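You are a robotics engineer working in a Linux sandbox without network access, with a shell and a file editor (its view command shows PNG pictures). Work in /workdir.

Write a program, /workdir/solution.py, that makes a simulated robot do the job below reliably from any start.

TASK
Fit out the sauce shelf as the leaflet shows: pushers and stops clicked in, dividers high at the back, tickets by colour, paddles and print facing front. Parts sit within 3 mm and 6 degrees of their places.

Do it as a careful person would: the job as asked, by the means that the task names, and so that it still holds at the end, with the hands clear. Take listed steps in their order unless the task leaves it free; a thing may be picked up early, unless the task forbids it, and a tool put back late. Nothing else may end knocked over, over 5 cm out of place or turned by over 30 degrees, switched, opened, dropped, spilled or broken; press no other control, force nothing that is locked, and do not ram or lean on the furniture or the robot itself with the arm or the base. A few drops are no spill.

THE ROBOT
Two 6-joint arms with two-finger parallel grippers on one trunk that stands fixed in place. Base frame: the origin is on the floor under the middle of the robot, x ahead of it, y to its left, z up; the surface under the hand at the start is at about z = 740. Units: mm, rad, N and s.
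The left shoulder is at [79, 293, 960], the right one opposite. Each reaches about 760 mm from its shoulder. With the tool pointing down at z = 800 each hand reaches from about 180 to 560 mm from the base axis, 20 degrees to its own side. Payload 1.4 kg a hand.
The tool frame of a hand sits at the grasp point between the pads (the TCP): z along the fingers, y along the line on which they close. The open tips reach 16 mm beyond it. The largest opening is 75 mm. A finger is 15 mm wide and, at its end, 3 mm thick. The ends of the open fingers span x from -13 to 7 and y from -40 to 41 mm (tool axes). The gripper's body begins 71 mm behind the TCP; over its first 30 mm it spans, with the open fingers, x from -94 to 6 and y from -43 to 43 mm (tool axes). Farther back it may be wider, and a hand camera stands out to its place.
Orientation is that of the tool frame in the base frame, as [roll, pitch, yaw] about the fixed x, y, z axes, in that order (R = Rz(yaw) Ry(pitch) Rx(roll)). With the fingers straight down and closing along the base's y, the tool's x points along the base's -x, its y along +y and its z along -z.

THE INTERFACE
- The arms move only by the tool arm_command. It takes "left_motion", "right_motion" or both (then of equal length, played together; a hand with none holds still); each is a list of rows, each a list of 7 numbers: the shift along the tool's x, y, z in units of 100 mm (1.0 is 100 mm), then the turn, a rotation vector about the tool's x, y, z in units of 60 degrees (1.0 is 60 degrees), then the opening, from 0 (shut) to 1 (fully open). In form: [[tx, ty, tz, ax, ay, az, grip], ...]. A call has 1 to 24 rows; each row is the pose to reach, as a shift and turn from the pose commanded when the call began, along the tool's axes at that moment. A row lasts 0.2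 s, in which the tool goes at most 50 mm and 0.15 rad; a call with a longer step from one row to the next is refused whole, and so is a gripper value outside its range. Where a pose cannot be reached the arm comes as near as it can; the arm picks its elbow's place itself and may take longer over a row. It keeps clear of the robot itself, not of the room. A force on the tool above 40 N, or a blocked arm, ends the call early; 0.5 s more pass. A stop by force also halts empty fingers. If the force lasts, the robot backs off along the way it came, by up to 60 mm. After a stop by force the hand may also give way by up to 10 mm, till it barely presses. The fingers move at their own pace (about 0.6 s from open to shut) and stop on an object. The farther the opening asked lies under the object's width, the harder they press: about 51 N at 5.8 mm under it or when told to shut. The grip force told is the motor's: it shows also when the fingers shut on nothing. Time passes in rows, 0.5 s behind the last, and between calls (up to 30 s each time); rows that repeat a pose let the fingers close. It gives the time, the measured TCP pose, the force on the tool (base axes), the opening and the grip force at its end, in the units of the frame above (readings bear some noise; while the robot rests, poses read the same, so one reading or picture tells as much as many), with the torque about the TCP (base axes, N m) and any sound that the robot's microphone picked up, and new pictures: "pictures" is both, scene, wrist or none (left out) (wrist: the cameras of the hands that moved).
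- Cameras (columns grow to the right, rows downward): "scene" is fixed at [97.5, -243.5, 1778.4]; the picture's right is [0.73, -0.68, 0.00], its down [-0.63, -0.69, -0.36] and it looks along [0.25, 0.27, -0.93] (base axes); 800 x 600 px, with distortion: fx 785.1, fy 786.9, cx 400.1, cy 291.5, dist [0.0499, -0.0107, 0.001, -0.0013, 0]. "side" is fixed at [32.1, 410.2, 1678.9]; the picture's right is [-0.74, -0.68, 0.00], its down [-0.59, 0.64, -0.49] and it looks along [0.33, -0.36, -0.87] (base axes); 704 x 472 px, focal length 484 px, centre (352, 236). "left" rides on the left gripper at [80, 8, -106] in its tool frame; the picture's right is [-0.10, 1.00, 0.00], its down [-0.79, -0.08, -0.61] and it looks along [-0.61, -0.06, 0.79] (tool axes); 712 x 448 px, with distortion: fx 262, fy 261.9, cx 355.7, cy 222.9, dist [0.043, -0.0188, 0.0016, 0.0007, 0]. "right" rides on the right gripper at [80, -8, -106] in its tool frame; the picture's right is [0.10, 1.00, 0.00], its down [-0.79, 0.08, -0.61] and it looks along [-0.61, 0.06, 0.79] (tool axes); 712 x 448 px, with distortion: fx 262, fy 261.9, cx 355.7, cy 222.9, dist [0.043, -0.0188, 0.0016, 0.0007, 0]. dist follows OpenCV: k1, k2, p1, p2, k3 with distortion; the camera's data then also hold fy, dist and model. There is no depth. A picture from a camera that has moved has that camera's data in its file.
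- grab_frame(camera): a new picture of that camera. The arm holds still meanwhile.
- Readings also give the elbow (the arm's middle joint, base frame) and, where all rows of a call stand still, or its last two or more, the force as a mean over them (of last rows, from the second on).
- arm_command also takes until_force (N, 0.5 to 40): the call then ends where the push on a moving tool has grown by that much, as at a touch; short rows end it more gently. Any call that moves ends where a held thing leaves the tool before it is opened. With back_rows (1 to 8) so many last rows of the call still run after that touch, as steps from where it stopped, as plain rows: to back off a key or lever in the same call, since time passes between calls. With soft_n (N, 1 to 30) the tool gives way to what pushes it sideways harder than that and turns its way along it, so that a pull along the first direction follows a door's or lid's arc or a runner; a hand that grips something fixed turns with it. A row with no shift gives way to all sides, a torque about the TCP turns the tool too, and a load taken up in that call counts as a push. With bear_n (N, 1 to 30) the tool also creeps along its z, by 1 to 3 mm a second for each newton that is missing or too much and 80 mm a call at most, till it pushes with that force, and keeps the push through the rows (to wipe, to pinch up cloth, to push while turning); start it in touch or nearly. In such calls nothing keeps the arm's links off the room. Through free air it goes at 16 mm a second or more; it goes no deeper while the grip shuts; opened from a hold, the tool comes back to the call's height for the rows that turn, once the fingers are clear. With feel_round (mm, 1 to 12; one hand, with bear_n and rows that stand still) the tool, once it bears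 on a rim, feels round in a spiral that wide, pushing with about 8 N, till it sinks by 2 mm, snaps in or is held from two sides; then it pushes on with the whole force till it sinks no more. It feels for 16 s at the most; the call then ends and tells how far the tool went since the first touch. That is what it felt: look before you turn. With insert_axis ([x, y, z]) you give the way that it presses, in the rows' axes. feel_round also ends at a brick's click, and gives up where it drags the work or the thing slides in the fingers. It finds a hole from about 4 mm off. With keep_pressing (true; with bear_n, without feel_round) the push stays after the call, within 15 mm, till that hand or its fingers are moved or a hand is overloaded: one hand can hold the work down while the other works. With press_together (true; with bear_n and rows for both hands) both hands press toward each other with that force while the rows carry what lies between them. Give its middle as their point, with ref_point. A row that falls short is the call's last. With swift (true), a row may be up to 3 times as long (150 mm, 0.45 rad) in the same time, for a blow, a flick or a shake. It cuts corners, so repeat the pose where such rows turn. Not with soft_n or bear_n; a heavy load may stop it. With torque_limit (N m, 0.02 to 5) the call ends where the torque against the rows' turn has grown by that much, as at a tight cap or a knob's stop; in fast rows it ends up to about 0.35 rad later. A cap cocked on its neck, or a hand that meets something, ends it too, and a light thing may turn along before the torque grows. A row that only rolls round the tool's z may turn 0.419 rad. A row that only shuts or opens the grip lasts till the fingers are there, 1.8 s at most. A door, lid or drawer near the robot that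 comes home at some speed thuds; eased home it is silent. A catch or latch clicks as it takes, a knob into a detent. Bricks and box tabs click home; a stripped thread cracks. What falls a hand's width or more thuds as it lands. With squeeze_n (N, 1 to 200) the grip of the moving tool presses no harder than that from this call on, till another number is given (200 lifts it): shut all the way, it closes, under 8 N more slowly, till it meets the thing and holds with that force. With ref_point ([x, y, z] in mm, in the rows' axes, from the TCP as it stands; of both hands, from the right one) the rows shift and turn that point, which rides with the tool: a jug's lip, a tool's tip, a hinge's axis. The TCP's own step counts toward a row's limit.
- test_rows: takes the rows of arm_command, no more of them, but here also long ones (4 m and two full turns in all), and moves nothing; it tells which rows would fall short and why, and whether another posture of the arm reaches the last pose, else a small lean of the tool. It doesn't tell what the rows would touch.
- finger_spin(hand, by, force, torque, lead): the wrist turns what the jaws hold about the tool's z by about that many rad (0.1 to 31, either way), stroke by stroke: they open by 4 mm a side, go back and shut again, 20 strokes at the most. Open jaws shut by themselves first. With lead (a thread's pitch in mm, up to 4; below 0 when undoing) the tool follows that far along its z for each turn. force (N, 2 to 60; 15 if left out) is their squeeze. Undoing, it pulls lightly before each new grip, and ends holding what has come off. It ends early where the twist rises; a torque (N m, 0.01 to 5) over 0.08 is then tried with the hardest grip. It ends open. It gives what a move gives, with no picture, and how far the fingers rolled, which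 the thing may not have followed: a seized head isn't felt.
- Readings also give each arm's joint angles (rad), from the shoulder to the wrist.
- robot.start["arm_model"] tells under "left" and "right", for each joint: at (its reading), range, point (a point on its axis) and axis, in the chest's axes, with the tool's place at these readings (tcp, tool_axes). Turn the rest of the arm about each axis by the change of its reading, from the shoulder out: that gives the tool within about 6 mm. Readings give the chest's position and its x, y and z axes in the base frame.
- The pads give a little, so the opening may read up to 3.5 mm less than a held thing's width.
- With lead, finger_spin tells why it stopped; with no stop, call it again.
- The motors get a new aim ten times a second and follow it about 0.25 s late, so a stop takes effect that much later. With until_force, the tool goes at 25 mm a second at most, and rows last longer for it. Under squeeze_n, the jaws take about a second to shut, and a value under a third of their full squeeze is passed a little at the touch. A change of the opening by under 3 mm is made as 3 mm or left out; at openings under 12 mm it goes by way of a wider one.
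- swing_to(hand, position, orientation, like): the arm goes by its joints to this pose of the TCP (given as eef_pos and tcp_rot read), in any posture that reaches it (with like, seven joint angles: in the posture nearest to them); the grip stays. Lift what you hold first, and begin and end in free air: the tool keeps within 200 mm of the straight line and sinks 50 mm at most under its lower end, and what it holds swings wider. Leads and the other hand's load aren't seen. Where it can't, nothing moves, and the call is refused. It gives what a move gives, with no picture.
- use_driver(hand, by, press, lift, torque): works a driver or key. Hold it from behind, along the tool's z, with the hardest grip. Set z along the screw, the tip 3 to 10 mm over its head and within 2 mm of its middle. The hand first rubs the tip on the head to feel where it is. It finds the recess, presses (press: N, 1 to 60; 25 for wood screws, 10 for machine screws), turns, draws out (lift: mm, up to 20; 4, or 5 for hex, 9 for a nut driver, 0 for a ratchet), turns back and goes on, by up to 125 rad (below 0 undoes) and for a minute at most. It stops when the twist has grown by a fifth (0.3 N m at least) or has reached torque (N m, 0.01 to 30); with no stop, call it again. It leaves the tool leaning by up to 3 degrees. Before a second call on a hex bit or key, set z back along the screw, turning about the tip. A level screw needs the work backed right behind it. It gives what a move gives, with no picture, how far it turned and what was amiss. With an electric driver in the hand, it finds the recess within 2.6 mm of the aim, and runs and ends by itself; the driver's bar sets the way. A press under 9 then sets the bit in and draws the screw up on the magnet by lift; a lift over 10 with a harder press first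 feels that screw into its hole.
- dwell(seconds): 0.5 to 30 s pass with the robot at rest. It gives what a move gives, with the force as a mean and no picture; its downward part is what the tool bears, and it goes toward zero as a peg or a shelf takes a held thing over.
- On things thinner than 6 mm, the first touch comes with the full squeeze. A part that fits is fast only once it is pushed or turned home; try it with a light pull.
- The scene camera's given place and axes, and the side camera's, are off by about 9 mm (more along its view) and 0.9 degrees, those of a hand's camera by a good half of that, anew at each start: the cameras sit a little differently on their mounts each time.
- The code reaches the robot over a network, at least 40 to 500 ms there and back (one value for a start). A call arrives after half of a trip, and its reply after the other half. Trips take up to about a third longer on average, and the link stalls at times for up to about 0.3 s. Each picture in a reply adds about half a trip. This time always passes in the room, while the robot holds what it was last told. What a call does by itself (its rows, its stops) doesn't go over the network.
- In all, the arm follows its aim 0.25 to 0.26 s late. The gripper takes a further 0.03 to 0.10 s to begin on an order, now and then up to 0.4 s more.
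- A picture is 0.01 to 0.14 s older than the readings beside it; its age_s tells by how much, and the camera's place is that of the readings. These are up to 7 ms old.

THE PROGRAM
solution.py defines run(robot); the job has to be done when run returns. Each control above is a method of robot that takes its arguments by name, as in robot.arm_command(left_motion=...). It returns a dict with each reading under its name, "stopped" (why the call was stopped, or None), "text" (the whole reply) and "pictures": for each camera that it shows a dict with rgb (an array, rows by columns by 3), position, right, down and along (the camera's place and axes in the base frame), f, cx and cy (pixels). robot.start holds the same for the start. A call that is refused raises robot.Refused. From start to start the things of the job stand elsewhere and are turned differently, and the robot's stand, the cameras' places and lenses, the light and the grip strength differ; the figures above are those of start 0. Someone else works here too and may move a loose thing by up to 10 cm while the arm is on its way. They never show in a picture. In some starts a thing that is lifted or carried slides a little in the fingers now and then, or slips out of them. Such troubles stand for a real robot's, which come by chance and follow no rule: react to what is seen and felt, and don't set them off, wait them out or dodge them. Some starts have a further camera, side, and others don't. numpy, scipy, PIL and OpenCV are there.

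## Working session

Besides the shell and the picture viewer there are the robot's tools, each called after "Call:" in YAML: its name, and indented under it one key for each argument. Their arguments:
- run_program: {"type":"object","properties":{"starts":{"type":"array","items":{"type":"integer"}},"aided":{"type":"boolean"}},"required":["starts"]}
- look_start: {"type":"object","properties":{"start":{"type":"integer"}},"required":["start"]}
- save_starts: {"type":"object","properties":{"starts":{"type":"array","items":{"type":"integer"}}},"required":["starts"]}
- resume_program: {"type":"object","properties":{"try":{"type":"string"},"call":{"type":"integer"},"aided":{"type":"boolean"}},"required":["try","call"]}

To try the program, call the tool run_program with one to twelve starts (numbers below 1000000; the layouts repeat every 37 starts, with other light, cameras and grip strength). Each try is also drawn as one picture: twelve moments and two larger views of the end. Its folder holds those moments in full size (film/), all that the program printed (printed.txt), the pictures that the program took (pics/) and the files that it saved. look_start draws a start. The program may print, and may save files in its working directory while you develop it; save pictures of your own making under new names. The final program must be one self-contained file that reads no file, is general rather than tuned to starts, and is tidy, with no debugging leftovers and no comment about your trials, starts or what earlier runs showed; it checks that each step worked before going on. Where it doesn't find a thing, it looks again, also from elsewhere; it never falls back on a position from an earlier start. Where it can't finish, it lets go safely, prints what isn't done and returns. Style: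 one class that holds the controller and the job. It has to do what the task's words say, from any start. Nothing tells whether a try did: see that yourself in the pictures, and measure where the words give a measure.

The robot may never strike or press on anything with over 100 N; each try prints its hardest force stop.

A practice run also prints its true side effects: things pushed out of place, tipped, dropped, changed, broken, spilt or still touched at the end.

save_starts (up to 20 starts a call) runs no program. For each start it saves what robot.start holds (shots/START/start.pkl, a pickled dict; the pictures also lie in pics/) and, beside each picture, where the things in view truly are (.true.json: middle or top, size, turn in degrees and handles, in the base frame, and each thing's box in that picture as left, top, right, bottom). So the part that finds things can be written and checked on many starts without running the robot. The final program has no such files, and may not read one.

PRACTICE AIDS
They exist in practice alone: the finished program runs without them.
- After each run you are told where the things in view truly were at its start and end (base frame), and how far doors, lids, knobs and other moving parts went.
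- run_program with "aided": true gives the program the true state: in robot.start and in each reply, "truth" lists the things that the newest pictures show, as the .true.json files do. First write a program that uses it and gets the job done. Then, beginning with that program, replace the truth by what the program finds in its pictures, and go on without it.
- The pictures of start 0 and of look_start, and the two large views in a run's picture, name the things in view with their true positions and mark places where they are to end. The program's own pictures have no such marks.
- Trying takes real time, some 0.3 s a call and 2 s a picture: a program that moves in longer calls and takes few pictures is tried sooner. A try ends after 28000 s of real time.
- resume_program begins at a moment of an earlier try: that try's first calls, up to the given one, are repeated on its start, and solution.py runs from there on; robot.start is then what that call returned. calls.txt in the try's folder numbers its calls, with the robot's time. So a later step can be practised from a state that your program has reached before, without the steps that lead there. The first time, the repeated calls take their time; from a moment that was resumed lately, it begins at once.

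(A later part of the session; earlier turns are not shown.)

```bash
cd /workdir && wc -l src/*.py dev/*.py && cat src/a_geometry.py src/b_shapes.py
```

```text
  132 src/a_geometry.py
  234 src/b_shapes.py
  148 src/c_filter.py
  177 src/d_vision.py
  104 src/e_motion.py
   83 src/f_plan.py
   98 src/g_handle.py
   59 src/h_job.py
   31 dev/base.py
    8 dev/build.py
   26 dev/cam.py
   41 dev/e1.py
   29 dev/e2.py
   28 dev/e3.py
   25 dev/e4.py
   29 dev/e5.py
   32 dev/e6.py
   58 dev/kin.py
   13 dev/mont.py
    6 dev/resume.py
   45 dev/show.py
  202 dev/vis.py
   52 dev/wrap.py
   14 dev/x1.py
   13 dev/x2.py
   11 dev/x3.py
 1698 total
"""Fits out the sauce shelf in the leaflet's order: pushers, stops, dividers, tickets, header.

One Kalman filter holds the errors of both arms, the cameras' mounts and the pose of every thing.
Each picture refines it by fitting the things' outlines to the edges seen.  Lengths are in mm.
"""
import functools
import itertools
from types import SimpleNamespace as Record

import cv2
import numpy as np
from numpy.linalg import inv, norm
from scipy.spatial import ConvexHull
from scipy.spatial.transform import Rotation


# ---------------------------------------------------------------- poses

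def pose(x=0., y=0., z=0., yaw=0., pitch=0., roll=0.):
    """A 4x4 pose from a place and angles in degrees."""
    T = np.eye(4)
    T[:3, :3] = Rotation.from_euler("xyz", [roll, pitch, yaw], degrees=True).as_matrix()
    T[:3, 3] = x, y, z
    return T


def tool_pose(x, y, z, yaw=0., pitch=0.):
    """A hand that points down and, by pitch, ahead; its camera is behind it."""
    return pose(x, y, z, yaw, 180 - pitch)


def step_pose(step):
    """The pose that a small step (a shift and a rotation vector, made together) leads to."""
    turn = np.array(step[3:], float)
    T = np.eye(4)
    T[:3, :3] = cv2.Rodrigues(turn)[0]
    T[:3, 3] = cv2.Rodrigues(turn / 2)[0] @ step[:3]
    return T


def pose_step(T):
    turn = Rotation.from_matrix(T[:3, :3]).as_rotvec()
    return np.r_[T[:3, 3] @ cv2.Rodrigues(turn / 2)[0], turn]


def adjoint(T):
    """Turns a small step in the frame T into the same step in T's parent frame."""
    A = np.zeros((6, 6))
    A[:3, :3] = A[3:, 3:] = T[:3, :3]
    A[:3, 3:] = np.cross(T[:3, 3], T[:3, :3].T).T
    return A


def carry(T, points):
    return np.asarray(points, float) @ T[:3, :3].T + T[:3, 3]


def unit(v):
    return v / (norm(v, axis=-1, keepdims=True) + 1e-9)


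def spread(x, y, z, roll, pitch, yaw):
    """The covariance of a pose from its deviations in mm and degrees."""
    return np.diag(np.r_[x, y, z, np.radians([roll, pitch, yaw])] ** 2)


def on_table(T, shift, turn):
    """The covariance of the pose T of a thing that may have slid and turned on a level surface."""
    level = adjoint(inv(T) @ pose(*T[:3, 3]))
    return level @ spread(shift, shift, .05, .02, .02, turn) @ level.T


# ---------------------------------------------------------------- arm kinematics

STIFFNESS = np.array([80., 80., 80., 10., 10., 10.])       # of the joints' servos, N m / rad
FRICTION = np.array([4.5, 15., 11., 10., 6., 6.]) / 1000   # how far a joint trails its aim, rad
TRAIL = np.array([2.5, 14., 8., 6., 6., 5.]) / 1000
LINK_MASSES = (0., 1.4, .9, .45, .4, .7)                   # kg
JOINT_AXES = np.eye(3)[[2, 1, 1, 1, 0, 2]]


def arm_chain(model, chest):
    """Link lengths and joint ranges of an arm, with all angles zero when it points straight up."""
    moving = [i for i, axis in enumerate(model["axis"]) if norm(axis) > .5]
    points, axes, at, ranges = (np.array(model[key])[moving] for key in ("point", "axis", "at", "range"))
    tool = pose(*np.add(model["tcp"], chest))
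    tool[:3, :3] = Rotation.from_matrix(np.transpose(model["tool_axes"])).as_matrix()
    points = points + chest
    wrist = points[5] + axes[5] * ((points[4] - points[5]) @ axes[5])
    links = np.zeros((6, 3))
    links[0, 0] = norm((points[1] - points[0])[:2])
    links[1:4, 2] = norm(np.diff([*points[1:4], wrist], axis=0), axis=1)
    links[5] = (tool[:3, 3] - wrist) @ tool[:3, :3]
    chain = Record(origin=np.r_[points[0, :2], points[1, 2]], links=links)
    q = joint_angles(chain, tool)
    sense = np.sign((forward(chain, q)[1][3:].T * axes).sum(1))
    chain.low, chain.high = np.sort(q[:, None] + sense[:, None] * (ranges - at[:, None])).T
    chain.low[2] = max(chain.low[2], .1)
    return chain


def forward(chain, q):
    """The tool's pose, the joints' twists (6x6) and the torques that gravity puts on the joints."""
    T, origins, axes = pose(*chain.origin), [chain.origin], []
    for axis, angle, link in zip(JOINT_AXES, q, chain.links):
        axes.append(T[:3, :3] @ axis)
        T[:3, :3] = T[:3, :3] @ cv2.Rodrigues(axis * angle)[0]
        T[:3, 3] += T[:3, :3] @ link
        origins.append(T[:3, 3].copy())
    origins = np.array(origins)
    twists = np.c_[np.cross(origins[:6], axes), axes].T
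    weights = np.outer(LINK_MASSES, [0, 0, -9.81e-3])
    loads = np.c_[weights, np.cross((origins[:6] + origins[1:]) / 2, weights)]
    return T, twists, np.tril(loads @ twists).sum(0)


def joint_angles(chain, T):
    """The joint angles, elbow up, for one tool pose or many; out of reach the elbow comes out straight."""
    R = T[..., :3, :3]
    x, y, z = np.moveaxis(T[..., :3, 3] - R @ chain.links[5] - chain.origin, -1, 0)
    upper, fore, last = chain.links[1:4, 2]
    swing = np.arctan2(y, x)
    cos, sin = np.cos(swing)[..., None], np.sin(swing)[..., None]
    ahead, aside, up = cos * R[..., 0, :] + sin * R[..., 1, :], cos * R[..., 1, :] - sin * R[..., 0, :], R[..., 2, :]
    lean = np.arctan2(ahead[..., 2], up[..., 2]) % (2 * np.pi)
    hinge = np.cos(lean)[..., None] * ahead - np.sin(lean)[..., None] * up
    out, rise = np.hypot(x, y) - chain.links[0, 0] - last * np.sin(lean), z - last * np.cos(lean)
    elbow = np.arccos(np.clip((out ** 2 + rise ** 2 - upper ** 2 - fore ** 2) / (2 * upper * fore), -1, 1))
    shoulder = np.arctan2(out, rise) - np.arctan2(fore * np.sin(elbow), upper + fore * np.cos(elbow))
    return np.stack([swing, shoulder, elbow, lean - shoulder - elbow, -np.arcsin(np.clip(aside[..., 2], -1, 1)),
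                     np.arctan2(-hinge[..., 1], hinge[..., 0])], -1)


# ---------------------------------------------------------------- shapes

TABLE_Z = 740.
COLOURS = dict(table=(80, 110, 95), white=(225, 220, 205), wood=(205, 165, 105), clear=(200, 200, 215),
               black=(40, 42, 50), steel=(150, 155, 170), slot=(70, 60, 45), blue=(30, 60, 140),
               red=(200, 45, 45), green=(50, 150, 60), yellow=(215, 185, 30))
LANES = dict(yellow=-88, green=0, red=88)
DIVIDER_ROWS = (-132, -44, 44, 132)
FULL_GAP, GRASP_PLAY, RELEASE_PLAY = 75., 13., 8.


def solid(corners, colour, radius=0., spacing=2.5):
    """A convex body: its bounding planes, and points along its edges, which may be rounded."""
    corners = np.array(corners, float)
    hull = ConvexHull(corners)
    planes = np.unique(hull.equations.round(6), axis=0)
    touches = np.abs(corners @ planes[:, :3].T + planes[:, 3]) < 1e-3
    edges = []
    for a, b in itertools.combinations(range(len(corners)), 2):
        faces, along = planes[touches[a] & touches[b], :3], corners[b] - corners[a]
        length = norm(along) - 2 * max(radius, .7)
        if len(faces) == 2 and length > 0:
            count = int(length / spacing) + 1
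            points = corners[a] + along / 2 + np.outer((np.arange(count) + .5) / count - .5, unit(along) * length)
            edges.append(np.c_[points, np.tile([*unit(along), *faces.ravel(), radius], (count, 1))])
    return Record(corners=corners, planes=planes, edges=edges, colour=np.array(COLOURS[colour], float),
                  volume=hull.volume, centre=corners.mean(0), size=norm(corners - corners.mean(0), axis=1).max())


def box(xs, ys, zs, colour, radius=0., spacing=2.5):
    return solid(list(itertools.product(xs, ys, zs)), colour, radius, spacing)


def span(middle, width):
    return middle - width / 2, middle + width / 2


def shape(traced, untraced=()):
    """Joins solids to a shape; only the edges of the traced ones are sought in pictures."""
    edges = [(number, edge) for number, body in enumerate(traced) for edge in body.edges]
    table = np.vstack([np.c_[edge, np.tile([number, line], (len(edge), 1))]
                       for line, (number, edge) in enumerate(edges)])
    solids = [*traced, *untraced]
    middle = np.average([body.centre for body in solids], 0, [body.volume for body in solids])
    return Record(solids=solids, middle=middle, corners=np.vstack([body.corners for body in solids]), points=table[:, :3],
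                  along=table[:, 3:6], faces=table[:, 6:12].reshape(-1, 2, 3), radius=table[:, 12:13],
                  owner=table[:, 13].astype(int), line=table[:, 14].astype(int))


def shelf_shape():
    """Like every part's frame, the shelf's has x toward the back, y to the left and its origin at the foot."""
    solids = [box((-115, 115), (-150, 150), (2, 10), "white", 1.2, 5),
              box((-115, -70), (-150, 150), (6, 22), "white", 0, 4),
              box((78, 115), (-150, 150), (6, 22), "white", 0, 4)]
    slots = [(x, y, 20.8, 5.8) for x in (-93, 93) for y in DIVIDER_ROWS] + [(101, y, 10.8, 10.8) for y in (-88, 88)]
    studs = []
    for colour, y in LANES.items():
        solids.append(box((-70, 78), span(y, 40.2), (10, 14), colour, 1.1, 4))
        studs.append(box(span(48, 14), span(y, 14), (12, 24), "steel", 1.5))
        slots += [(-79, y, 5.8, 60.8), (-106, y, 5.8, 56.8)]
    return shape(solids + [box(span(x, a), span(y, b), (22, 22.02), "slot") for x, y, a, b in slots], studs)


def pusher_shape():
    coil = [(-1 + 12 * np.cos(a), y, 29 + 12 * np.sin(a)) for a in np.arange(10) * np.pi / 5 for y in (-11, 11)]
    return shape([box((-22, -17), (-26, 26), (0, 58), "black", 2, 1.5),
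                  box((-19, 17), (-17, 17), (0, 16), "black", .3, 1.5),
                  box((-19, 12), (12, 17), (13, 44), "black", 2, 1.5),
                  box((-19, 12), (-17, -12), (13, 44), "black", 2, 1.5)], [solid(coil, "steel")])


def plate_shape(width, height, colour):
    return shape([box((-2.5, 2.5), span(0, width), (0, height), colour, .7, 1.5)])


def divider_shape():
    profile = ((-104, 11), (104, 11), (104, 68), (53, 68), (-104, 39))
    return shape([solid([(x, y, z) for x, z in profile for y in (-2.5, 2.5)], "clear", 1)]
                 + [box(span(x, 20), (-2.5, 2.5), (0, 13), "clear", .7, 1) for x in (-93, 93)])


def header_shape():
    return shape([box((-5, 5), (-100, 100), (80, 120), "blue", 1.5)]
                 + [box((-5, 5), span(y, 10), (0, 83), "blue", 1.5) for y in (-88, 88)])


@functools.lru_cache(maxsize=None)
def hand_shape(gap, sense):
    """The gripper in its tool frame: two fingers, each with a root and a toothed bar, and the body."""
    sections = ((14.5, -9.2, 0, 2.8), (-8, -27.6, .7, 5.8), (-49.5, -60.2, 2, 21.9))     # z, back, inner, outer
    fingers = [solid([(x, side * (gap / 2 + y), z) for z, back, *ys in piece for x in (back, 6.5) for y in ys],
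                     "black", 0, 1.5) for side in (-1, 1) for piece in (sections[:2], sections[1:])]
    rest = [box((-94, 6), (-43, 43), (-200, -71), "black")]
    for side, xs in ((sense, (-25, -10)), (-sense, (-78, -63))):
        rest += [box((-78, 0), side * np.add(gap / 2, (2, 25)), (-72, -49), "black"),
                 box(xs, side * np.add(gap / 2, (-42, 2)), (-72, -56), "black")]
    return shape(fingers, rest)


CAMERA = shape([box((-18, 22), (-22, 22), (-25, 15), "black", 0, 10)])
ROBOT_STAND = shape([box((-100, 175), (-445, 445), (0, 850), "black", 0, 20)])


def stances(form, step):
    """The poses in which a shape lies firmly on the plane z = 0, turned in steps of so many degrees."""
    poses = []
    for plane in np.unique(ConvexHull(form.corners).equations.round(6), axis=0):
        T = pose(pitch=np.degrees(np.arcsin(plane[0])), roll=np.degrees(np.arctan2(-plane[1], -plane[2])))
        corners = carry(T, form.corners - form.middle)
        height = -corners[:, 2].min()
        if -ConvexHull(corners[corners[:, 2] < .01 - height, :2]).equations[:, 2].max() > .3 * height:
            poses += [pose(z=height, yaw=yaw) @ T @ pose(*-form.middle) for yaw in range(0, 360, step)]
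    return poses


def entry(body, eye, rays, grow=0.):
    """Where the rays (eye + t * ray) enter a solid: t, or infinity for those that miss it."""
    room = -(body.planes[:, :3] @ eye + body.planes[:, 3] - grow)
    rate = rays @ body.planes[:, :3].T + 1e-12
    t = room / rate
    near, far = np.where(rate < 0, t, 0).max(1), np.where(rate > 0, t, np.inf).min(1)
    return np.where((near < far) & (far > 0), near, np.inf)


def cast(placed, eye, rays):
    """Depth and colour along rays through (shape, pose, growth) triples; the table lies behind them."""
    depth, colour = np.full(len(rays), np.inf), np.tile(np.array(COLOURS["table"], float), (len(rays), 1))
    for form, T, grow in placed:
        start, local = carry(inv(T), eye), rays @ T[:3, :3]
        heading = unit(local)
        for body in form.solids:
            to = body.centre - start
            near = np.flatnonzero(to @ to - (heading @ to) ** 2 < (body.size + 2 * abs(grow)) ** 2)
            if len(near):
                t = entry(body, start, local[near], grow)
                first = t < depth[near]
                depth[near[first]], colour[near[first]] = t[first], body.colour
    return depth, colour


def distance(form, points):
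    """About how far the nearest of the points lies outside a shape."""
    return min((points @ body.planes[:, :3].T + body.planes[:, 3]).max(1).min() for body in form.solids)


# ---------------------------------------------------------------- pictures

def project(view, points):
    """Pixels of points that are given in the camera's frame."""
    xy = points[..., :2] / np.maximum(points[..., 2:], 1e-3)
    r2 = np.minimum((xy ** 2).sum(-1, keepdims=True), 3.2)
    k1, k2, p1, p2 = view.dist[:4]
    bent = xy * (1 + k1 * r2 + k2 * r2 ** 2 + 2 * np.clip(xy, -2, 2) @ [[p2], [p1]]) + r2 * [p2, p1]
    return np.clip(bent * view.focal + view.centre, -9999, 9999)


def in_frame(view, pixels):
    return ((pixels > 4) & (pixels < np.array(view.image.shape[1::-1]) - 5)).all(-1)


def sample(image, pixels):
    return cv2.remap(image, pixels.astype(np.float32), None, cv2.INTER_LINEAR, borderMode=cv2.BORDER_REPLICATE)


def trace(view, rim, T):
    """An outline's pixels and outward normals, and how a step of its pose moves it along them."""
    pixels = project(view, carry(T, rim.points))
    slope = np.stack([project(view, carry(T, rim.points + .01 * e)) - pixels for e in np.eye(3)], 2) / .01
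    normals = unit(np.einsum("nij,nj->ni", slope, rim.along)) @ [[0, 1], [-1, 0]]
    normals *= np.sign(np.einsum("ni,nij,nj->n", normals, slope, rim.outward))[:, None]
    rate = np.einsum("ni,nij->nj", normals, slope)
    return pixels, normals, np.c_[rate, np.cross(rim.points, rate)]


def seek_edges(view, rim, pixels, normals, reach):
    """Offset and strength of the expected change of colour along each normal."""
    steps = np.arange(-reach - 1.5, reach + 1.51, .5)
    lines = pixels[:, None] + normals[:, None] * steps[:, None]
    aside = (normals @ [[0, 1], [-1, 0]])[:, None]
    profile = np.einsum("nsc,nc->ns", sum(sample(view.image, lines + k * aside) for k in (-1, 0, 1)) / 3, rim.contrast)
    fall, steps = (profile[:, :-4] - profile[:, 4:]) / 2, steps[3:-3]
    peaks = np.where((fall[:, 1:-1] >= fall[:, :-2]) & (fall[:, 1:-1] > fall[:, 2:]), fall[:, 1:-1], 0).clip(0)
    rows, best = np.arange(len(pixels)), (np.sqrt(peaks) * np.exp(-.5 * (steps / reach) ** 2)).argmax(1)
    a, b, c = (fall[rows, best + k] for k in range(3))
    return steps[best] + np.clip((a - c) / np.minimum(a - 2 * b + c, -1e-6), -1, 1) / 4, peaks[rows, best]


def likeness(ground, model, mask):
    """The correlation of a masked model with a picture at every shift; hue counts more than brightness."""
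    ground, model = (image - .65 * image.mean(2, keepdims=True) for image in (ground, model))
    mask = mask / mask.sum()
    model = model - np.tensordot(mask, model, 2)

    def mean(image, weights):
        return cv2.matchTemplate(np.ascontiguousarray(image), weights, cv2.TM_CCORR)

    variance = mean((ground ** 2).sum(2), mask) - sum(mean(ground[..., c], mask) ** 2 for c in range(3))
    power = np.tensordot(mask, model ** 2, 2).sum()
    return mean(ground, model * mask[..., None]) / np.sqrt((variance.clip(0) + .15 * power) * power)


def distinct(matches, thing, shift, turn):
    """Drops each (score, pose) that lies within shift and turn of a better one."""
    kept = []
    for score, T in matches:
        if all(norm(carry(T - U, thing.shape.middle)) > shift or norm(pose_step(inv(U) @ T)[3:]) > turn
               for _, U in kept):
            kept.append((score, T))
        if len(kept) == 8:
            break
    return kept


# ---------------------------------------------------------------- how the parts are held and seated

def grasps(*holds):
    """Tool poses in a part's frame, all round each hold: (place of the pads, yaw of the hand, width, cost)."""
    return [Record(T=tool_pose(*place, yaw + turn, pitch) @ pose(3, 0, -3), width=width, cost=cost)
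            for place, yaw, width, cost in holds for turn in (0, 180) for pitch in np.arange(-135, 136, 7.5)]


KINDS = dict(
    pusher=Record(depth=10, clicks=True, feet=[(0, -15, 0), (0, 15, 0)], wiggle=.7,
                  grasps=grasps(((4, 0, 36), 0, 34, 0), ((-19.5, 0, 48), 0, 52, 1))),
    stop=Record(depth=12, clicks=True, feet=[(0, -30, 0), (0, 30, 0)], wiggle=.7,
                grasps=grasps(((0, 0, 42), 0, 60, 0))),
    ticket=Record(depth=12, clicks=False, feet=[(0, -28, 0), (0, 28, 0)], wiggle=.7,
                  grasps=grasps(((0, 0, 31), 0, 56, 0))),
    divider=Record(depth=11, clicks=False, feet=[(-93, 0, 0), (93, 0, 0)], wiggle=1.1,
                   grasps=grasps(((10, 0, 50), 0, 5, 0), ((38, 0, 57), 0, 5, .3), ((-35, 0, 42), 0, 5, .6))),
    header=Record(depth=12, clicks=False, feet=[(0, -88, 0), (0, 88, 0)], wiggle=1.1,
                  grasps=grasps(*(((0, y, 108), 90, 10, abs(y) / 50) for y in (-60, -30, 0, 30, 60)))))
```

```bash
cd /workdir && cat src/c_filter.py src/d_vision.py
```

```text
class ShelfFitter:
    """The controller and the job."""

    def __init__(self, robot):
        self.robot, self.reading = robot, robot.start
        self.cov = np.zeros((0, 0))
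        self.frames, self.snaps = [], 0
        self.random = np.random.default_rng(0)
        self.left, self.right = self.arms = [self.new_arm("left", 1), self.new_arm("right", -1)]
        self.cameras = {name: self.new_frame(name, T=self.camera_pose(picture), cov=spread(10, 10, 15, 1, 1, 1))
                        for name, picture in robot.start["pictures"].items() if name in ("scene", "side")}
        self.shelf = self.new_frame("shelf", shelf_shape())
        self.small_rack = self.new_frame("rack", shape([box((-78, 78), (-92, 92), (0, 12), "wood", 1, 4)]))
        self.long_rack = self.new_frame("rack", shape([box((-114, 114), (-105, 105), (0, 12), "wood", 1, 4)]))
        self.pushers = [self.new_frame("pusher", pusher_shape()) for _ in LANES]
        self.stops = [self.new_part("stop", plate_shape(60, 52, "clear"), self.small_rack, pose(x, 48))
                      for x in (-60, 0, 60)]
        self.tickets = [self.new_part("ticket", plate_shape(56, 36, colour), self.small_rack, pose(x, -48))
                        for x, colour in ((-60, "yellow"), (0, "red"), (60, "green"))]
        self.dividers = [self.new_part("divider", divider_shape(), self.long_rack, pose(0, y, 1))
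                         for y in (-84, -42, 0, 42)]
        self.header = self.new_part("header", header_shape(), self.long_rack, pose(0, 88, yaw=90))
        self.parts = [*self.pushers, *self.stops, *self.dividers, *self.tickets, self.header]

    # ------------------------------------------------------------ the filter

    def new_states(self, cov):
        first = len(self.cov)
        self.cov = np.pad(self.cov, (0, len(cov)))
        self.cov[first:, first:] = cov
        return slice(first, len(self.cov))

    def new_frame(self, name, form=None, parent=None, T=None, cov=np.zeros((6, 6))):
        """Something with an uncertain pose T in its parent's frame; T is None until it has been found."""
        self.frames.append(Record(states=self.new_states(cov), name=name, shape=form, parent=parent, T=T, arm=None))
        return self.frames[-1]

    def new_part(self, name, form, rack, T):
        return self.new_frame(name, form, rack, T, spread(.4, .4, .2, 1, 1, .5))

    def new_arm(self, side, sense):
        """An arm's joints are each off by an offset, a flex under load, some play and a rest that drifts."""
        arm = Record(side=side, sense=sense, load=None, gap=self.reading[side + "_finger_gap"],
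                     chain=arm_chain(self.reading["arm_model"][side], self.reading["chest position"]),
                     errors=np.zeros((4, 6)), bias=np.zeros(6), drift=np.array([1.2, 1.2, 1.2, 2.5, 2.5, 3]) / 1000)
        arm.errors[1:3] = np.array([[1, 1, 1, 12, 12, 12], [2, .5, .5, 1, 2, 2]]) / 1000
        deviations = np.r_[20, 20, 20, 60, 60, 60, .5, .5, .5, 6, 6, 6, 1, 1, 1, 2, 2, 2, arm.drift * 1000] / 1000
        arm.states = self.new_states(np.diag(deviations ** 2))
        arm.q = arm.aim = joint_angles(arm.chain, self.read_pose(arm))
        arm.base = self.new_frame("base", T=pose(*arm.chain.origin), cov=spread(8, 8, 8, .8, .8, .8))
        arm.hand = self.new_frame("hand", hand_shape(arm.gap, sense), arm.base, np.eye(4))
        arm.hand.arm = arm
        mount = inv(self.read_pose(arm)) @ self.camera_pose(self.reading["pictures"][side])
        arm.camera = self.new_frame(side, None, arm.hand, mount, spread(4, 4, 6, .5, .5, .5))
        return arm

    def read_pose(self, arm):
        roll, pitch, yaw = np.degrees(self.reading[arm.side + "_tcp_rot"])
        return pose(*self.reading[arm.side + "_eef_pos"], yaw, pitch, roll)

    @staticmethod
    def camera_pose(picture):
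        T = pose(*picture["position"])
        T[:3, :3] = Rotation.from_matrix(np.transpose([picture[k] for k in ("right", "down", "along")])).as_matrix()
        return T

    @staticmethod
    def causes(arm, q, lead):
        """What each of a joint's four errors is multiplied by, at q with the aim ahead of it by lead."""
        torque = forward(arm.chain, q)[2] - STIFFNESS * lead
        return np.array([np.ones(6), torque, np.clip(torque / STIFFNESS / FRICTION, -1, 1), np.ones(6)])

    def linearise(self, frame):
        """A frame's pose in the room, and the step that an error of each state would give it."""
        if frame is None:
            return np.eye(4), np.zeros((6, len(self.cov)))
        T, slope = self.linearise(frame.parent)
        if frame.arm:
            arm = frame.arm
            causes = self.causes(arm, arm.q, arm.aim - arm.bias - arm.q)
            tool, twists, _ = forward(arm.chain, arm.q + (causes * arm.errors).sum(0))
            T = T @ pose(*-arm.chain.origin)
            slope[:, arm.states] = np.tile(adjoint(T) @ twists, 4) * causes.ravel()
            T = T @ tool
        T = T @ frame.T
        slope[:, frame.states] = adjoint(T)
        return T, slope

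    def relation(self, frame, other):
        """A frame's pose in another's, and its slope by the states, as steps in the frame itself."""
        (T, slope), (U, other_slope) = self.linearise(frame), self.linearise(other)
        return inv(U) @ T, adjoint(inv(T)) @ (slope - other_slope)

    def where(self, frame, other=None):
        if other is None and not frame.arm:
            return self.where(frame.parent) @ frame.T if frame.parent else frame.T
        return self.relation(frame, other)[0]

    def correct(self, slope, weight, pull, noise):
        """Takes in a measured step, given by its information matrix and vector and by further noise."""
        gain = self.cov @ slope.T @ inv(np.eye(6) + weight @ (slope @ self.cov @ slope.T + noise))
        change = gain @ pull
        self.cov -= gain @ weight @ slope @ self.cov
        self.cov = (self.cov + self.cov.T) / 2
        for arm in self.arms:
            arm.errors += change[arm.states].reshape(4, 6)
        for frame in self.frames:
            if frame.T is not None:
                frame.T = frame.T @ step_pose(change[frame.states])

    def loosen(self, frame, cov):
        self.cov[frame.states, frame.states] += cov

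    def put(self, frame, parent, T, cov=np.zeros((6, 6))):
        """Forgets what was known of a frame and sets it anew."""
        frame.parent, frame.T = parent, T
        self.cov[frame.states] = self.cov[:, frame.states] = 0
        self.loosen(frame, cov)

    def hand_to(self, frame, parent, cov):
        """From now on the frame rides on another parent."""
        frame.T, slope = self.relation(frame, parent)
        frame.parent = parent
        change = np.eye(len(self.cov))
        change[frame.states] = slope
        self.cov = change @ self.cov @ change.T
        self.loosen(frame, cov)

    def take_reading(self, reading):
        self.reading = reading
        self.snaps += "snap" in str(reading.get("heard"))
        for arm in self.arms:
            q = joint_angles(arm.chain, self.read_pose(arm))
            keep = np.exp(-np.abs(q - arm.q) / .3 - norm(q - arm.q) / 1.5 - .01)
            rest = np.arange(arm.states.stop - 6, arm.states.stop)
            self.cov[rest] *= keep[:, None]
            self.cov[:, rest] *= keep
            self.cov[rest, rest] += (1 - keep ** 2) * arm.drift ** 2
            arm.errors[3] *= keep
            arm.q = q

    def known(self, frame):
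        return frame is None or frame.T is not None and self.known(frame.parent)

    def things(self):
        return [frame for frame in self.frames if frame.shape and not frame.arm and self.known(frame)]

    # ------------------------------------------------------------ seeing

    def snap(self, camera):
        """A new picture, with its lens."""
        reading = self.robot.grab_frame(camera=camera.name)
        for arm in self.arms:
            arm.hand.shape = hand_shape(self.reading[arm.side + "_finger_gap"], arm.sense)
        return self.view_of(camera, reading["pictures"][camera.name])

    def view_of(self, camera, picture):
        return Record(camera=camera, T=self.where(camera),
                      hands=[(arm.hand.shape, self.where(arm.hand, camera)) for arm in self.arms],
                      image=cv2.GaussianBlur(picture["rgb"].astype(np.float32), (0, 0), .6),
                      focal=(picture["f"], picture.get("fy", picture["f"])), centre=(picture["cx"], picture["cy"]),
                      dist=picture.get("dist", np.zeros(5)))

    def scenery(self, view, thing):
        """All other things, in the camera's frame."""
        return [hand for hand in view.hands if not thing.arm] + [
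            (other.shape, inv(view.T) @ self.where(other)) for other in self.things() if other is not thing]

    @staticmethod
    def outline(view, form, T, scenery):
        """The points of a shape's outline that the camera should see against another colour."""
        eye = inv(T)[:3, 3]
        rays = unit(form.points - eye)
        facing = np.einsum("nfi,ni->nf", form.faces, rays)
        on = np.flatnonzero((facing.prod(1) < 0) & in_frame(view, project(view, carry(T, form.points))))
        faces, radius = form.faces[on], form.radius[on]
        outward = unit(np.cross(form.along[on], rays[on]))
        outward *= np.sign((outward * faces.sum(1)).sum(1, keepdims=True))
        points = form.points[on] + radius * (outward - faces.sum(1) / (1 + faces.prod(1).sum(1, keepdims=True)))
        pixel = norm(points - eye, axis=1, keepdims=True) / view.focal[0]
        depth, _ = cast([(form, T, -.15)] + [(*other, 1.5) for other in scenery], np.zeros(3),
                        carry(T, form.points[on]))
        _, behind = cast([(form, T, 0)] + [(*other, 0) for other in scenery], np.zeros(3),
                         carry(T, form.points[on] + 2 * pixel * outward))
        contrast = np.array([body.colour for body in form.solids])[form.owner[on]] - behind
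        seen = (depth >= 1) & (norm(contrast, axis=1) > 45)
        return Record(points=points[seen], along=form.along[on][seen], outward=outward[seen],
                      line=form.line[on][seen], contrast=unit(contrast[seen]))

    def guesses(self, view, rim, T, cov, blur):
        """A few steps, within cov, that bring the outline near to edges of the picture."""
        some = self.random.permutation(len(rim.points))[:160]
        points, normals = rim.points[some], trace(view, rim, T)[1][some]
        pixels = project(view, carry(T, points))
        slope = np.array([project(view, carry(T @ step_pose(1e-4 * e), points)) - pixels for e in np.eye(6)]) / 1e-4
        root, kept, scale = np.linalg.cholesky(cov), np.zeros((1, 6)), 1.2
        for _ in range(4):
            width = np.clip(blur * scale / 4, 1, 6)
            image = cv2.GaussianBlur(view.image, (0, 0), width * .7)
            draws = np.vstack([kept, kept[self.random.integers(len(kept), size=1200)]
                               + scale * self.random.normal(size=(1200, 6))])
            moved = pixels + np.tensordot(draws @ root.T, slope, 1)
            fall = ((sample(image, moved - width * normals) - sample(image, moved + width * normals))
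                    * rim.contrast[some]).sum(2)
            score = np.tanh(fall / 30).mean(1) - .003 * (draws ** 2).sum(1)
            kept, scale = draws[np.argsort(-score)[:25]], scale * .45
        return kept[[0, 4, 12]] @ root.T

    def refine(self, view, form, T, cov, scenery, step, reaches):
        """Fits the outline to the edges by least squares, starting from the pose T moved by step."""
        fit = Record(step=step, share=0., count=0)
        for turn, reach in enumerate(reaches):
            if turn % 2 == 0:
                fit.rim = self.outline(view, form, T @ step_pose(fit.step), scenery)
            if len(fit.rim.points) < 15:
                return Record(step=step, share=0., count=0)
            pixels, normals, rate = trace(view, fit.rim, T @ step_pose(fit.step))
            offset, strength = seek_edges(view, fit.rim, pixels, normals, reach)
            wanted, miss = offset + rate @ fit.step, offset
            for width in (reach, reach / 2, reach / 3, reach / 3):
                trust = np.clip(strength / 8 - .2, 0, 1) / (1 + (miss / width) ** 2) ** 2
                shared = .2 ** 2 + (.12 * norm(rate[:, :3], axis=1)) ** 2       # the error common to an edge
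                weights = trust / (.4 ** 2 + np.bincount(fit.rim.line, trust)[fit.rim.line] * shared / 2)
                fit.weight, fit.pull = rate.T * weights @ rate, rate.T * weights @ wanted
                fit.step = np.linalg.solve(inv(cov) + fit.weight, fit.pull)
                miss = wanted - rate @ fit.step
            fit.good = (np.abs(miss) < 1.1) & (strength > 3)
            fit.share, fit.count = fit.good.mean(), len(miss)
        return fit

    def observe(self, view, thing, least=.55, noise=spread(.1, .1, .1, .06, .06, .06)):
        """Measures a thing near where it is expected: True if it is there, False if not, None if it is hidden."""
        T, slope = self.relation(thing, view.camera)
        cov, scenery = slope @ self.cov @ slope.T + noise, self.scenery(view, thing)
        rim = self.outline(view, thing.shape, T, scenery)
        if len(rim.points) < 25:
            return None
        rate = trace(view, rim, T)[2]
        blur = np.sqrt(np.median(((rate @ cov) * rate).sum(1)))
        steps = self.guesses(view, rim, T, cov, blur) if blur > 2 else [np.zeros(6)]
        fit = max((self.refine(view, thing.shape, T, cov, scenery, step, (6, 4, 3, 2.5)) for step in steps),
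                  key=lambda fit: fit.share)
        found = fit.share >= least and fit.step @ inv(cov) @ fit.step < 60
        self.note("fit", view, thing, T, cov, fit, found, blur)  # DEV
        if found:
            self.correct(slope, fit.weight, fit.pull, noise)
            view.T = self.where(view.camera)
            view.hands = [(arm.hand.shape, self.where(arm.hand, view.camera)) for arm in self.arms]
        return found

    def matches(self, view, placed, stances, centre, reach, grain, count=1):
        """Where on the table, within reach of centre, the picture looks like the shapes: (score, pose) pairs."""
        eye, foot = view.T[:3, 3], pose(*centre, TABLE_Z)
        corners = np.vstack([carry(foot @ stance @ T, form.corners) for stance in stances for form, T in placed])
        level = corners[:, 2].mean()
        shadows = eye + (corners - eye) * (level - eye[2]) / (corners[:, 2:] - eye[2])
        half, shifts = int(np.abs(shadows[:, :2] - centre).max() / grain) + 6, int(reach / grain)

        def grid(n):
            xy = np.moveaxis(np.mgrid[-n:n + 1, -n:n + 1], 0, 2) * grain + centre
            return np.dstack([xy, np.full(xy.shape[:2], level)])

        rays = carry(inv(view.T), grid(half + shifts))
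        pixels = project(view, rays)
        seen = in_frame(view, pixels)
        seen[seen] = cast([(*hand, 4) for hand in view.hands], np.zeros(3), rays[seen])[0] > 1
        if not seen.any():
            return []
        ground = np.log(sample(view.image, pixels) + 25)
        ground[~seen] = np.median(ground[seen], axis=0)
        found = []
        for stance in stances:
            depth, colour = cast([(form, foot @ stance @ T, 0) for form, T in placed], eye,
                                 grid(half).reshape(-1, 3) - eye)
            mask = cv2.dilate(np.isfinite(depth).reshape(2 * half + 1, -1).astype(np.float32), np.ones((9, 9)))
            model = cv2.GaussianBlur(np.log(colour + 25).reshape(*mask.shape, 3).astype(np.float32), (0, 0), .8)
            score = likeness(ground, model, mask)
            for _ in range(count):
                row, column = np.unravel_index(score.argmax(), score.shape)
                found.append((score[row, column], pose((row - shifts) * grain, (column - shifts) * grain) @ foot @ stance))
                cv2.circle(score, (int(column), int(row)), int(40 / grain), -1, -1)
        return sorted(found, key=lambda match: -match[0])

    def search(self, views, thing, centre, reach):
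        """Seeks a thing of unknown pose on the table, within reach of centre; all the views have to agree."""
        self.put(thing, None, None)
        placed = [(thing.shape, np.eye(4))] + [(part.shape, part.T) for part in self.parts if part.parent is thing]
        if thing.name in ("shelf", "rack"):
            grain, rough = 3, [pose(yaw=yaw) for yaw in (-14, 0, 14)]
            fine = [pose(yaw=yaw) for yaw in range(-20, 21, 5)]
        else:
            grain, rough, fine = 2, stances(thing.shape, 120), stances(thing.shape, 15)
        tried, best = [], (0, None)
        for view in views:
            for _, guess in distinct(self.matches(view, placed, rough, np.array(centre), reach, 4, 6), thing, 35, 4)[:8]:
                middle = carry(guess, thing.shape.middle)
                if best[0] > 1.1 or len(tried) > 3 * len(views) or any(
                        distance(other.shape, carry(inv(self.where(other)), [middle])) < 12 for other in self.things()):
                    continue
                tried.append(middle)
                for score, T in distinct(self.matches(view, placed, fine, middle[:2], 24, grain), thing, 35, .35)[:8]:
                    if score > .4:
                        share = self.agreement(views, thing, T)
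                        self.note("try", thing, T, score, share)  # DEV
                        if share > .65 and share + score / 2 > best[0]:
                            best = share + score / 2, T
        if best[0]:
            self.put(thing, None, best[1], on_table(best[1], 5, 7))
        return bool(best[0])

    def agreement(self, views, thing, T):
        """The share of a thing's outline that the views show, if it stands at about T."""
        cov = on_table(T, 4, 6) + spread(2, 2, 2, .5, .5, .5)
        fits = [self.refine(view, thing.shape, inv(view.T) @ T, cov, self.scenery(view, thing), np.zeros(6),
                            (8, 5, 3, 2.5)) for view in views]
        shares = [fit.share for fit in fits if fit.count > 60]
        return np.mean(shares) if len(shares) >= min(2, len(views)) else 0.

    def look(self, arm, *things):
        """Takes a picture from the hand and measures the things in it."""
        view = self.snap(arm.camera)
        view.found = [self.observe(view, thing) for thing in things]
        return view
```

```bash
cd /workdir && cat src/e_motion.py src/f_plan.py
```

```text
    # ------------------------------------------------------------ moving

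    def play(self, arm, aims, **options):
        """Runs the arm through joint aims, a row each.  False if it was stopped or fell short."""
        poses, last = [forward(arm.chain, arm.aim)[0]], arm.aim
        for aim in aims:
            step = inv(poses[-1]) @ forward(arm.chain, aim)[0]
            rows = int(max(norm(step[:3, 3]) / 42, norm(pose_step(step)[3:]) / .135)) + 1
            poses += [forward(arm.chain, q)[0] for q in np.linspace(last, aim, rows + 1)[1:]]
            last = aim
        arm.aim = last
        for first in range(0, len(poses) - 1, 24):
            steps = [inv(poses[first]) @ T for T in poses[first + 1:first + 25]]
            rows = [np.r_[T[:3, 3] / 100, pose_step(T)[3:] / np.radians(60), arm.gap / FULL_GAP].tolist() for T in steps]
            self.take_reading(self.robot.arm_command(**{arm.side + "_motion": rows}, **options))
            if self.reading["stopped"] or "out of reach" in self.reading["text"]:
                self.note("stopped", self.reading["text"][:400])  # DEV
                self.take_reading(self.robot.swing_to(      # an absolute order: the arm's aim is known again
                    hand=arm.side, position=self.reading[arm.side + "_eef_pos"],
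                    orientation=self.reading[arm.side + "_tcp_rot"], like=self.reading[arm.side + "_joint angles"]))
                arm.aim = arm.q
                return False
        return True

    def angles_for(self, arm, T):
        """The joint readings at which the hand truly has the pose T."""
        q = joint_angles(arm.chain, pose(*arm.chain.origin) @ inv(arm.base.T) @ T)
        q = q - (self.causes(arm, q, 0) * arm.errors).sum(0)
        return np.clip(q, arm.chain.low + .06, arm.chain.high - .06)

    def follow(self, arm, path):
        """Moves through joint angles, aiming beyond them by what friction holds back, and learns how much that is."""
        steps = np.diff([arm.q, *path], axis=0)
        heading = np.tanh(steps / .0007)
        if not self.play(arm, path + arm.bias + TRAIL * heading):
            return False
        miss = np.clip(path[-1] - arm.q, -.015, .015) * np.abs(heading[-1])
        arm.bias = np.clip(arm.bias + .45 * miss, -.04, .04)
        return True

    def glide(self, arm, T, pace=25.):
        """Moves the hand along a straight line, by about pace mm a row."""
        start = self.where(arm.hand)
        turn, shift = pose_step(inv(start) @ T)[3:], T[:3, 3] - start[:3, 3]
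        rows = int(max(norm(shift), 220 * norm(turn)) / pace) + 1
        return self.follow(arm, np.array([
            self.angles_for(arm, pose(*shift * part) @ start @ step_pose(np.r_[0, 0, 0, turn * part]))
            for part in np.linspace(0, 1, rows + 1)[1:]]))

    def settle(self, arm, T, tolerance=1., pace=12., points=((0, 0, 0),)):
        """Glides to T and corrects until the points of the hand are within tolerance of their places."""
        for _ in range(4):
            if not self.glide(arm, T, pace):
                return False
            miss = carry(T - self.where(arm.hand), points)
            self.note("settle", miss[0], (self.angles_for(arm, T) - arm.q) * 1000, arm.bias * 1000)  # DEV
            if norm(miss * (1, 1, .5), axis=1).max() < tolerance:
                break
        return True

    def lowest(self, arm):
        """The corners of the hand, its camera and its load, in the tool frame."""
        corners = [arm.hand.shape.corners, carry(pose(*arm.camera.T[:3, 3]), CAMERA.corners)]
        return np.vstack(corners + ([carry(arm.load.T, arm.load.shape.corners)] if arm.load else []))

    def raised(self, arm, T, height):
        """T, lifted so that no part of the hand or its load is lower than height above the table."""
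        return pose(z=max(0, TABLE_Z + height - carry(T, self.lowest(arm))[:, 2].min())) @ T

    def travel(self, arm, T):
        """Goes up, across above everything, and down to T."""
        way = np.linspace(self.where(arm.hand)[:2, 3], T[:2, 3], 8)
        corners = np.vstack([[*way[0], TABLE_Z + 50]] + [carry(self.where(thing), thing.shape.corners) for thing in self.things()])
        height = corners[norm(corners[:, None, :2] - way, axis=2).min(1) < 200, 2].max() - TABLE_Z + 24
        start, end = self.raised(arm, self.where(arm.hand), height), self.raised(arm, T, height)
        if start[2, 3] > self.where(arm.hand)[2, 3] + 5 and not self.glide(arm, start):
            return False
        goal = self.angles_for(arm, end)
        path = np.linspace(arm.q, goal, int(np.abs(goal - arm.q).max() / .08) + 2)[1:]
        path = [self.angles_for(arm, self.raised(arm, self.hand_at(arm, q), height)) for q in path[:-1]] + [goal]
        return self.follow(arm, np.array(path)) and (end[2, 3] < T[2, 3] + 1 or self.glide(arm, T))

    def hand_at(self, arm, q):
        """The hand's true pose at the joint readings q."""
        return arm.base.T @ pose(*-arm.chain.origin) @ forward(arm.chain, q + (self.causes(arm, q, 0) * arm.errors).sum(0))[0]

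    def open_to(self, arm, gap):
        arm.gap = float(np.clip(gap, 0, FULL_GAP))
        self.play(arm, [arm.aim] * 2)

    def park(self, arm):
        spot = tool_pose(230, arm.sense * 500, TABLE_Z + 220, yaw=arm.sense * 30)
        if norm((self.where(arm.hand) - spot)[:3, 3]) > 60:
            self.travel(arm, spot)

    def engage(self, arm):
        """Gives an arm the room to work."""
        self.park(self.left if arm is self.right else self.right)

    def lean(self, arm, q, forces, points):
        """The aim at which the arm, held at q, pushes with forces at points of the room."""
        wrench = np.c_[np.atleast_2d(forces), np.cross(np.atleast_2d(points), forces)].sum(0)
        return q + arm.bias + forward(arm.chain, q)[1].T @ wrench / 1000 / STIFFNESS

    # ------------------------------------------------------------ planning

    def posture_costs(self, arm, hands):
        """How awkward each hand pose is; infinite where the arm cannot take it, or not lift from it."""
        shift = pose(*arm.chain.origin) @ inv(arm.base.T)
        q = np.stack([joint_angles(arm.chain, shift @ pose(z=z) @ hands) for z in (0, 40)]) - arm.errors[0]
        margin = np.minimum(q - arm.chain.low - (0, 0, .12, 0, 0, 0), arm.chain.high - q).min((0, -1))
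        pitch = np.degrees(np.arctan2(-hands[..., 2, 0], -hands[..., 2, 2]))
        usable = (margin > .1) & (np.abs(pitch) < 50) & (np.abs(hands[..., 2, 1]) < .3)
        return np.where(usable, ((pitch - 15) / 35) ** 2 + .15 / np.maximum(margin, .1), np.inf)

    def clearance(self, arm, part, place, grasp, gap):
        """The room between the hand and everything else when it holds a part at a place."""
        hand, form = place @ grasp.T, hand_shape(gap, arm.sense)
        bodies = [(form, hand), (CAMERA, hand @ pose(*arm.camera.T[:3, 3]))]
        others = [(thing.shape, self.where(thing)) for thing in self.things() if thing is not part]
        room = min(carry(T, body.corners)[:, 2].min() for body, T in bodies) - TABLE_Z
        for other, U in others + [(part.shape, place), (ROBOT_STAND, np.eye(4))]:
            if other is ROBOT_STAND or norm((U - hand)[:2, 3]) < 330:
                for body, T in bodies:
                    room = min(room, distance(body, carry(inv(T) @ U, other.points[::2])),
                               distance(other, carry(inv(U) @ T, body.corners)))
        return room

    def rests(self, part):
        """Places where a part can be put down on its way: (holder, pose on it) pairs."""
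        if part.name == "divider":
            places = [(self.shelf, pose(0, y, 11)) for y in DIVIDER_ROWS]
        elif part.name == "ticket":
            places = [(self.shelf, pose(-106, y, 10)) for y in LANES.values()]
        elif part.name == "pusher":
            spots = [(self.shelf, pose(-22, y, 14)) for y in LANES.values()]
            for x, y in itertools.product(range(200, 620, 45), range(-560, 560, 45)):
                on = np.array([[x, y, TABLE_Z + 8]])
                if (self.table @ (x, y, 1)).max() < -15 and all(
                        distance(thing.shape, carry(inv(self.where(thing)), on)) > 50
                        for thing in self.things() if thing is not part):
                    spots.append((None, pose(x, y, TABLE_Z)))
            ways = [T for T in stances(part.shape, 30) if max(T[2, 0], T[2, 2]) > .99]
            return [(holder, spot @ way) for holder, spot in spots for way in ways]
        else:
            places = []
        return [(holder, T) for holder, T in places
                if all(norm((self.where(holder) @ T - self.where(thing))[:3, 3]) > 15 for thing in self.things())]

    def plan(self, part, goals):
        """The first move of the best way to bring a part to one of the goals on the shelf, with regrasps if need be."""
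        places = [(None, self.where(part))] + [(self.shelf, T) for T in goals] + self.rests(part)
        poses = np.array([self.where(holder) @ T if holder else T for holder, T in places])
        holds = list(itertools.product(self.arms, KINDS[part.name].grasps))
        hands = poses[:, None] @ np.array([grasp.T for grasp in KINDS[part.name].grasps])
        costs = np.hstack([self.posture_costs(arm, hands) for arm in self.arms]) + [grasp.cost for _, grasp in holds]
        detour = 4 + norm(poses[:, :2, 3] - poses[0, :2, 3], axis=1) / 400
        checked = set()
        while len(checked) < 1500:
            total, layers, best = np.r_[0, np.full(len(places) - 1, np.inf)], [], (np.inf, 0, 0)
            for moves in range(1, 5):
                taken = total[:, None] + costs
                put = taken.min(0) + costs
                layers.append((taken.argmin(0), put.argmin(1)))
                total = put.min(1) + detour
                goal = 1 + total[1:1 + len(goals)].argmin()
                best = min(best, (total[goal], moves, goal))
                total[:1 + len(goals)] = np.inf
            cost, moves, place = best
            if cost == np.inf:
                break
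            steps = []
            for sources, means in layers[moves - 1::-1]:
                steps += [(place, means[place]), (sources[means[place]], means[place])]
                place = steps[-1][0]
            if checked.issuperset(steps):
                place, hold = steps[-2]
                return Record(cost=cost, part=part, arm=holds[hold][0], grasp=holds[hold][1], holder=places[place][0],
                              T=places[place][1], final=moves == 1)
            for place, hold in set(steps) - checked:
                arm, grasp = holds[hold]
                gap = grasp.width + (RELEASE_PLAY if 0 < place <= len(goals) else GRASP_PLAY)
                room = self.clearance(arm, part, poses[place], grasp, gap)
                costs[place, hold] += 2 / min(room, 6) - 1 / 3 if room > 2 else np.inf
                checked.add((place, hold))
        return None
```

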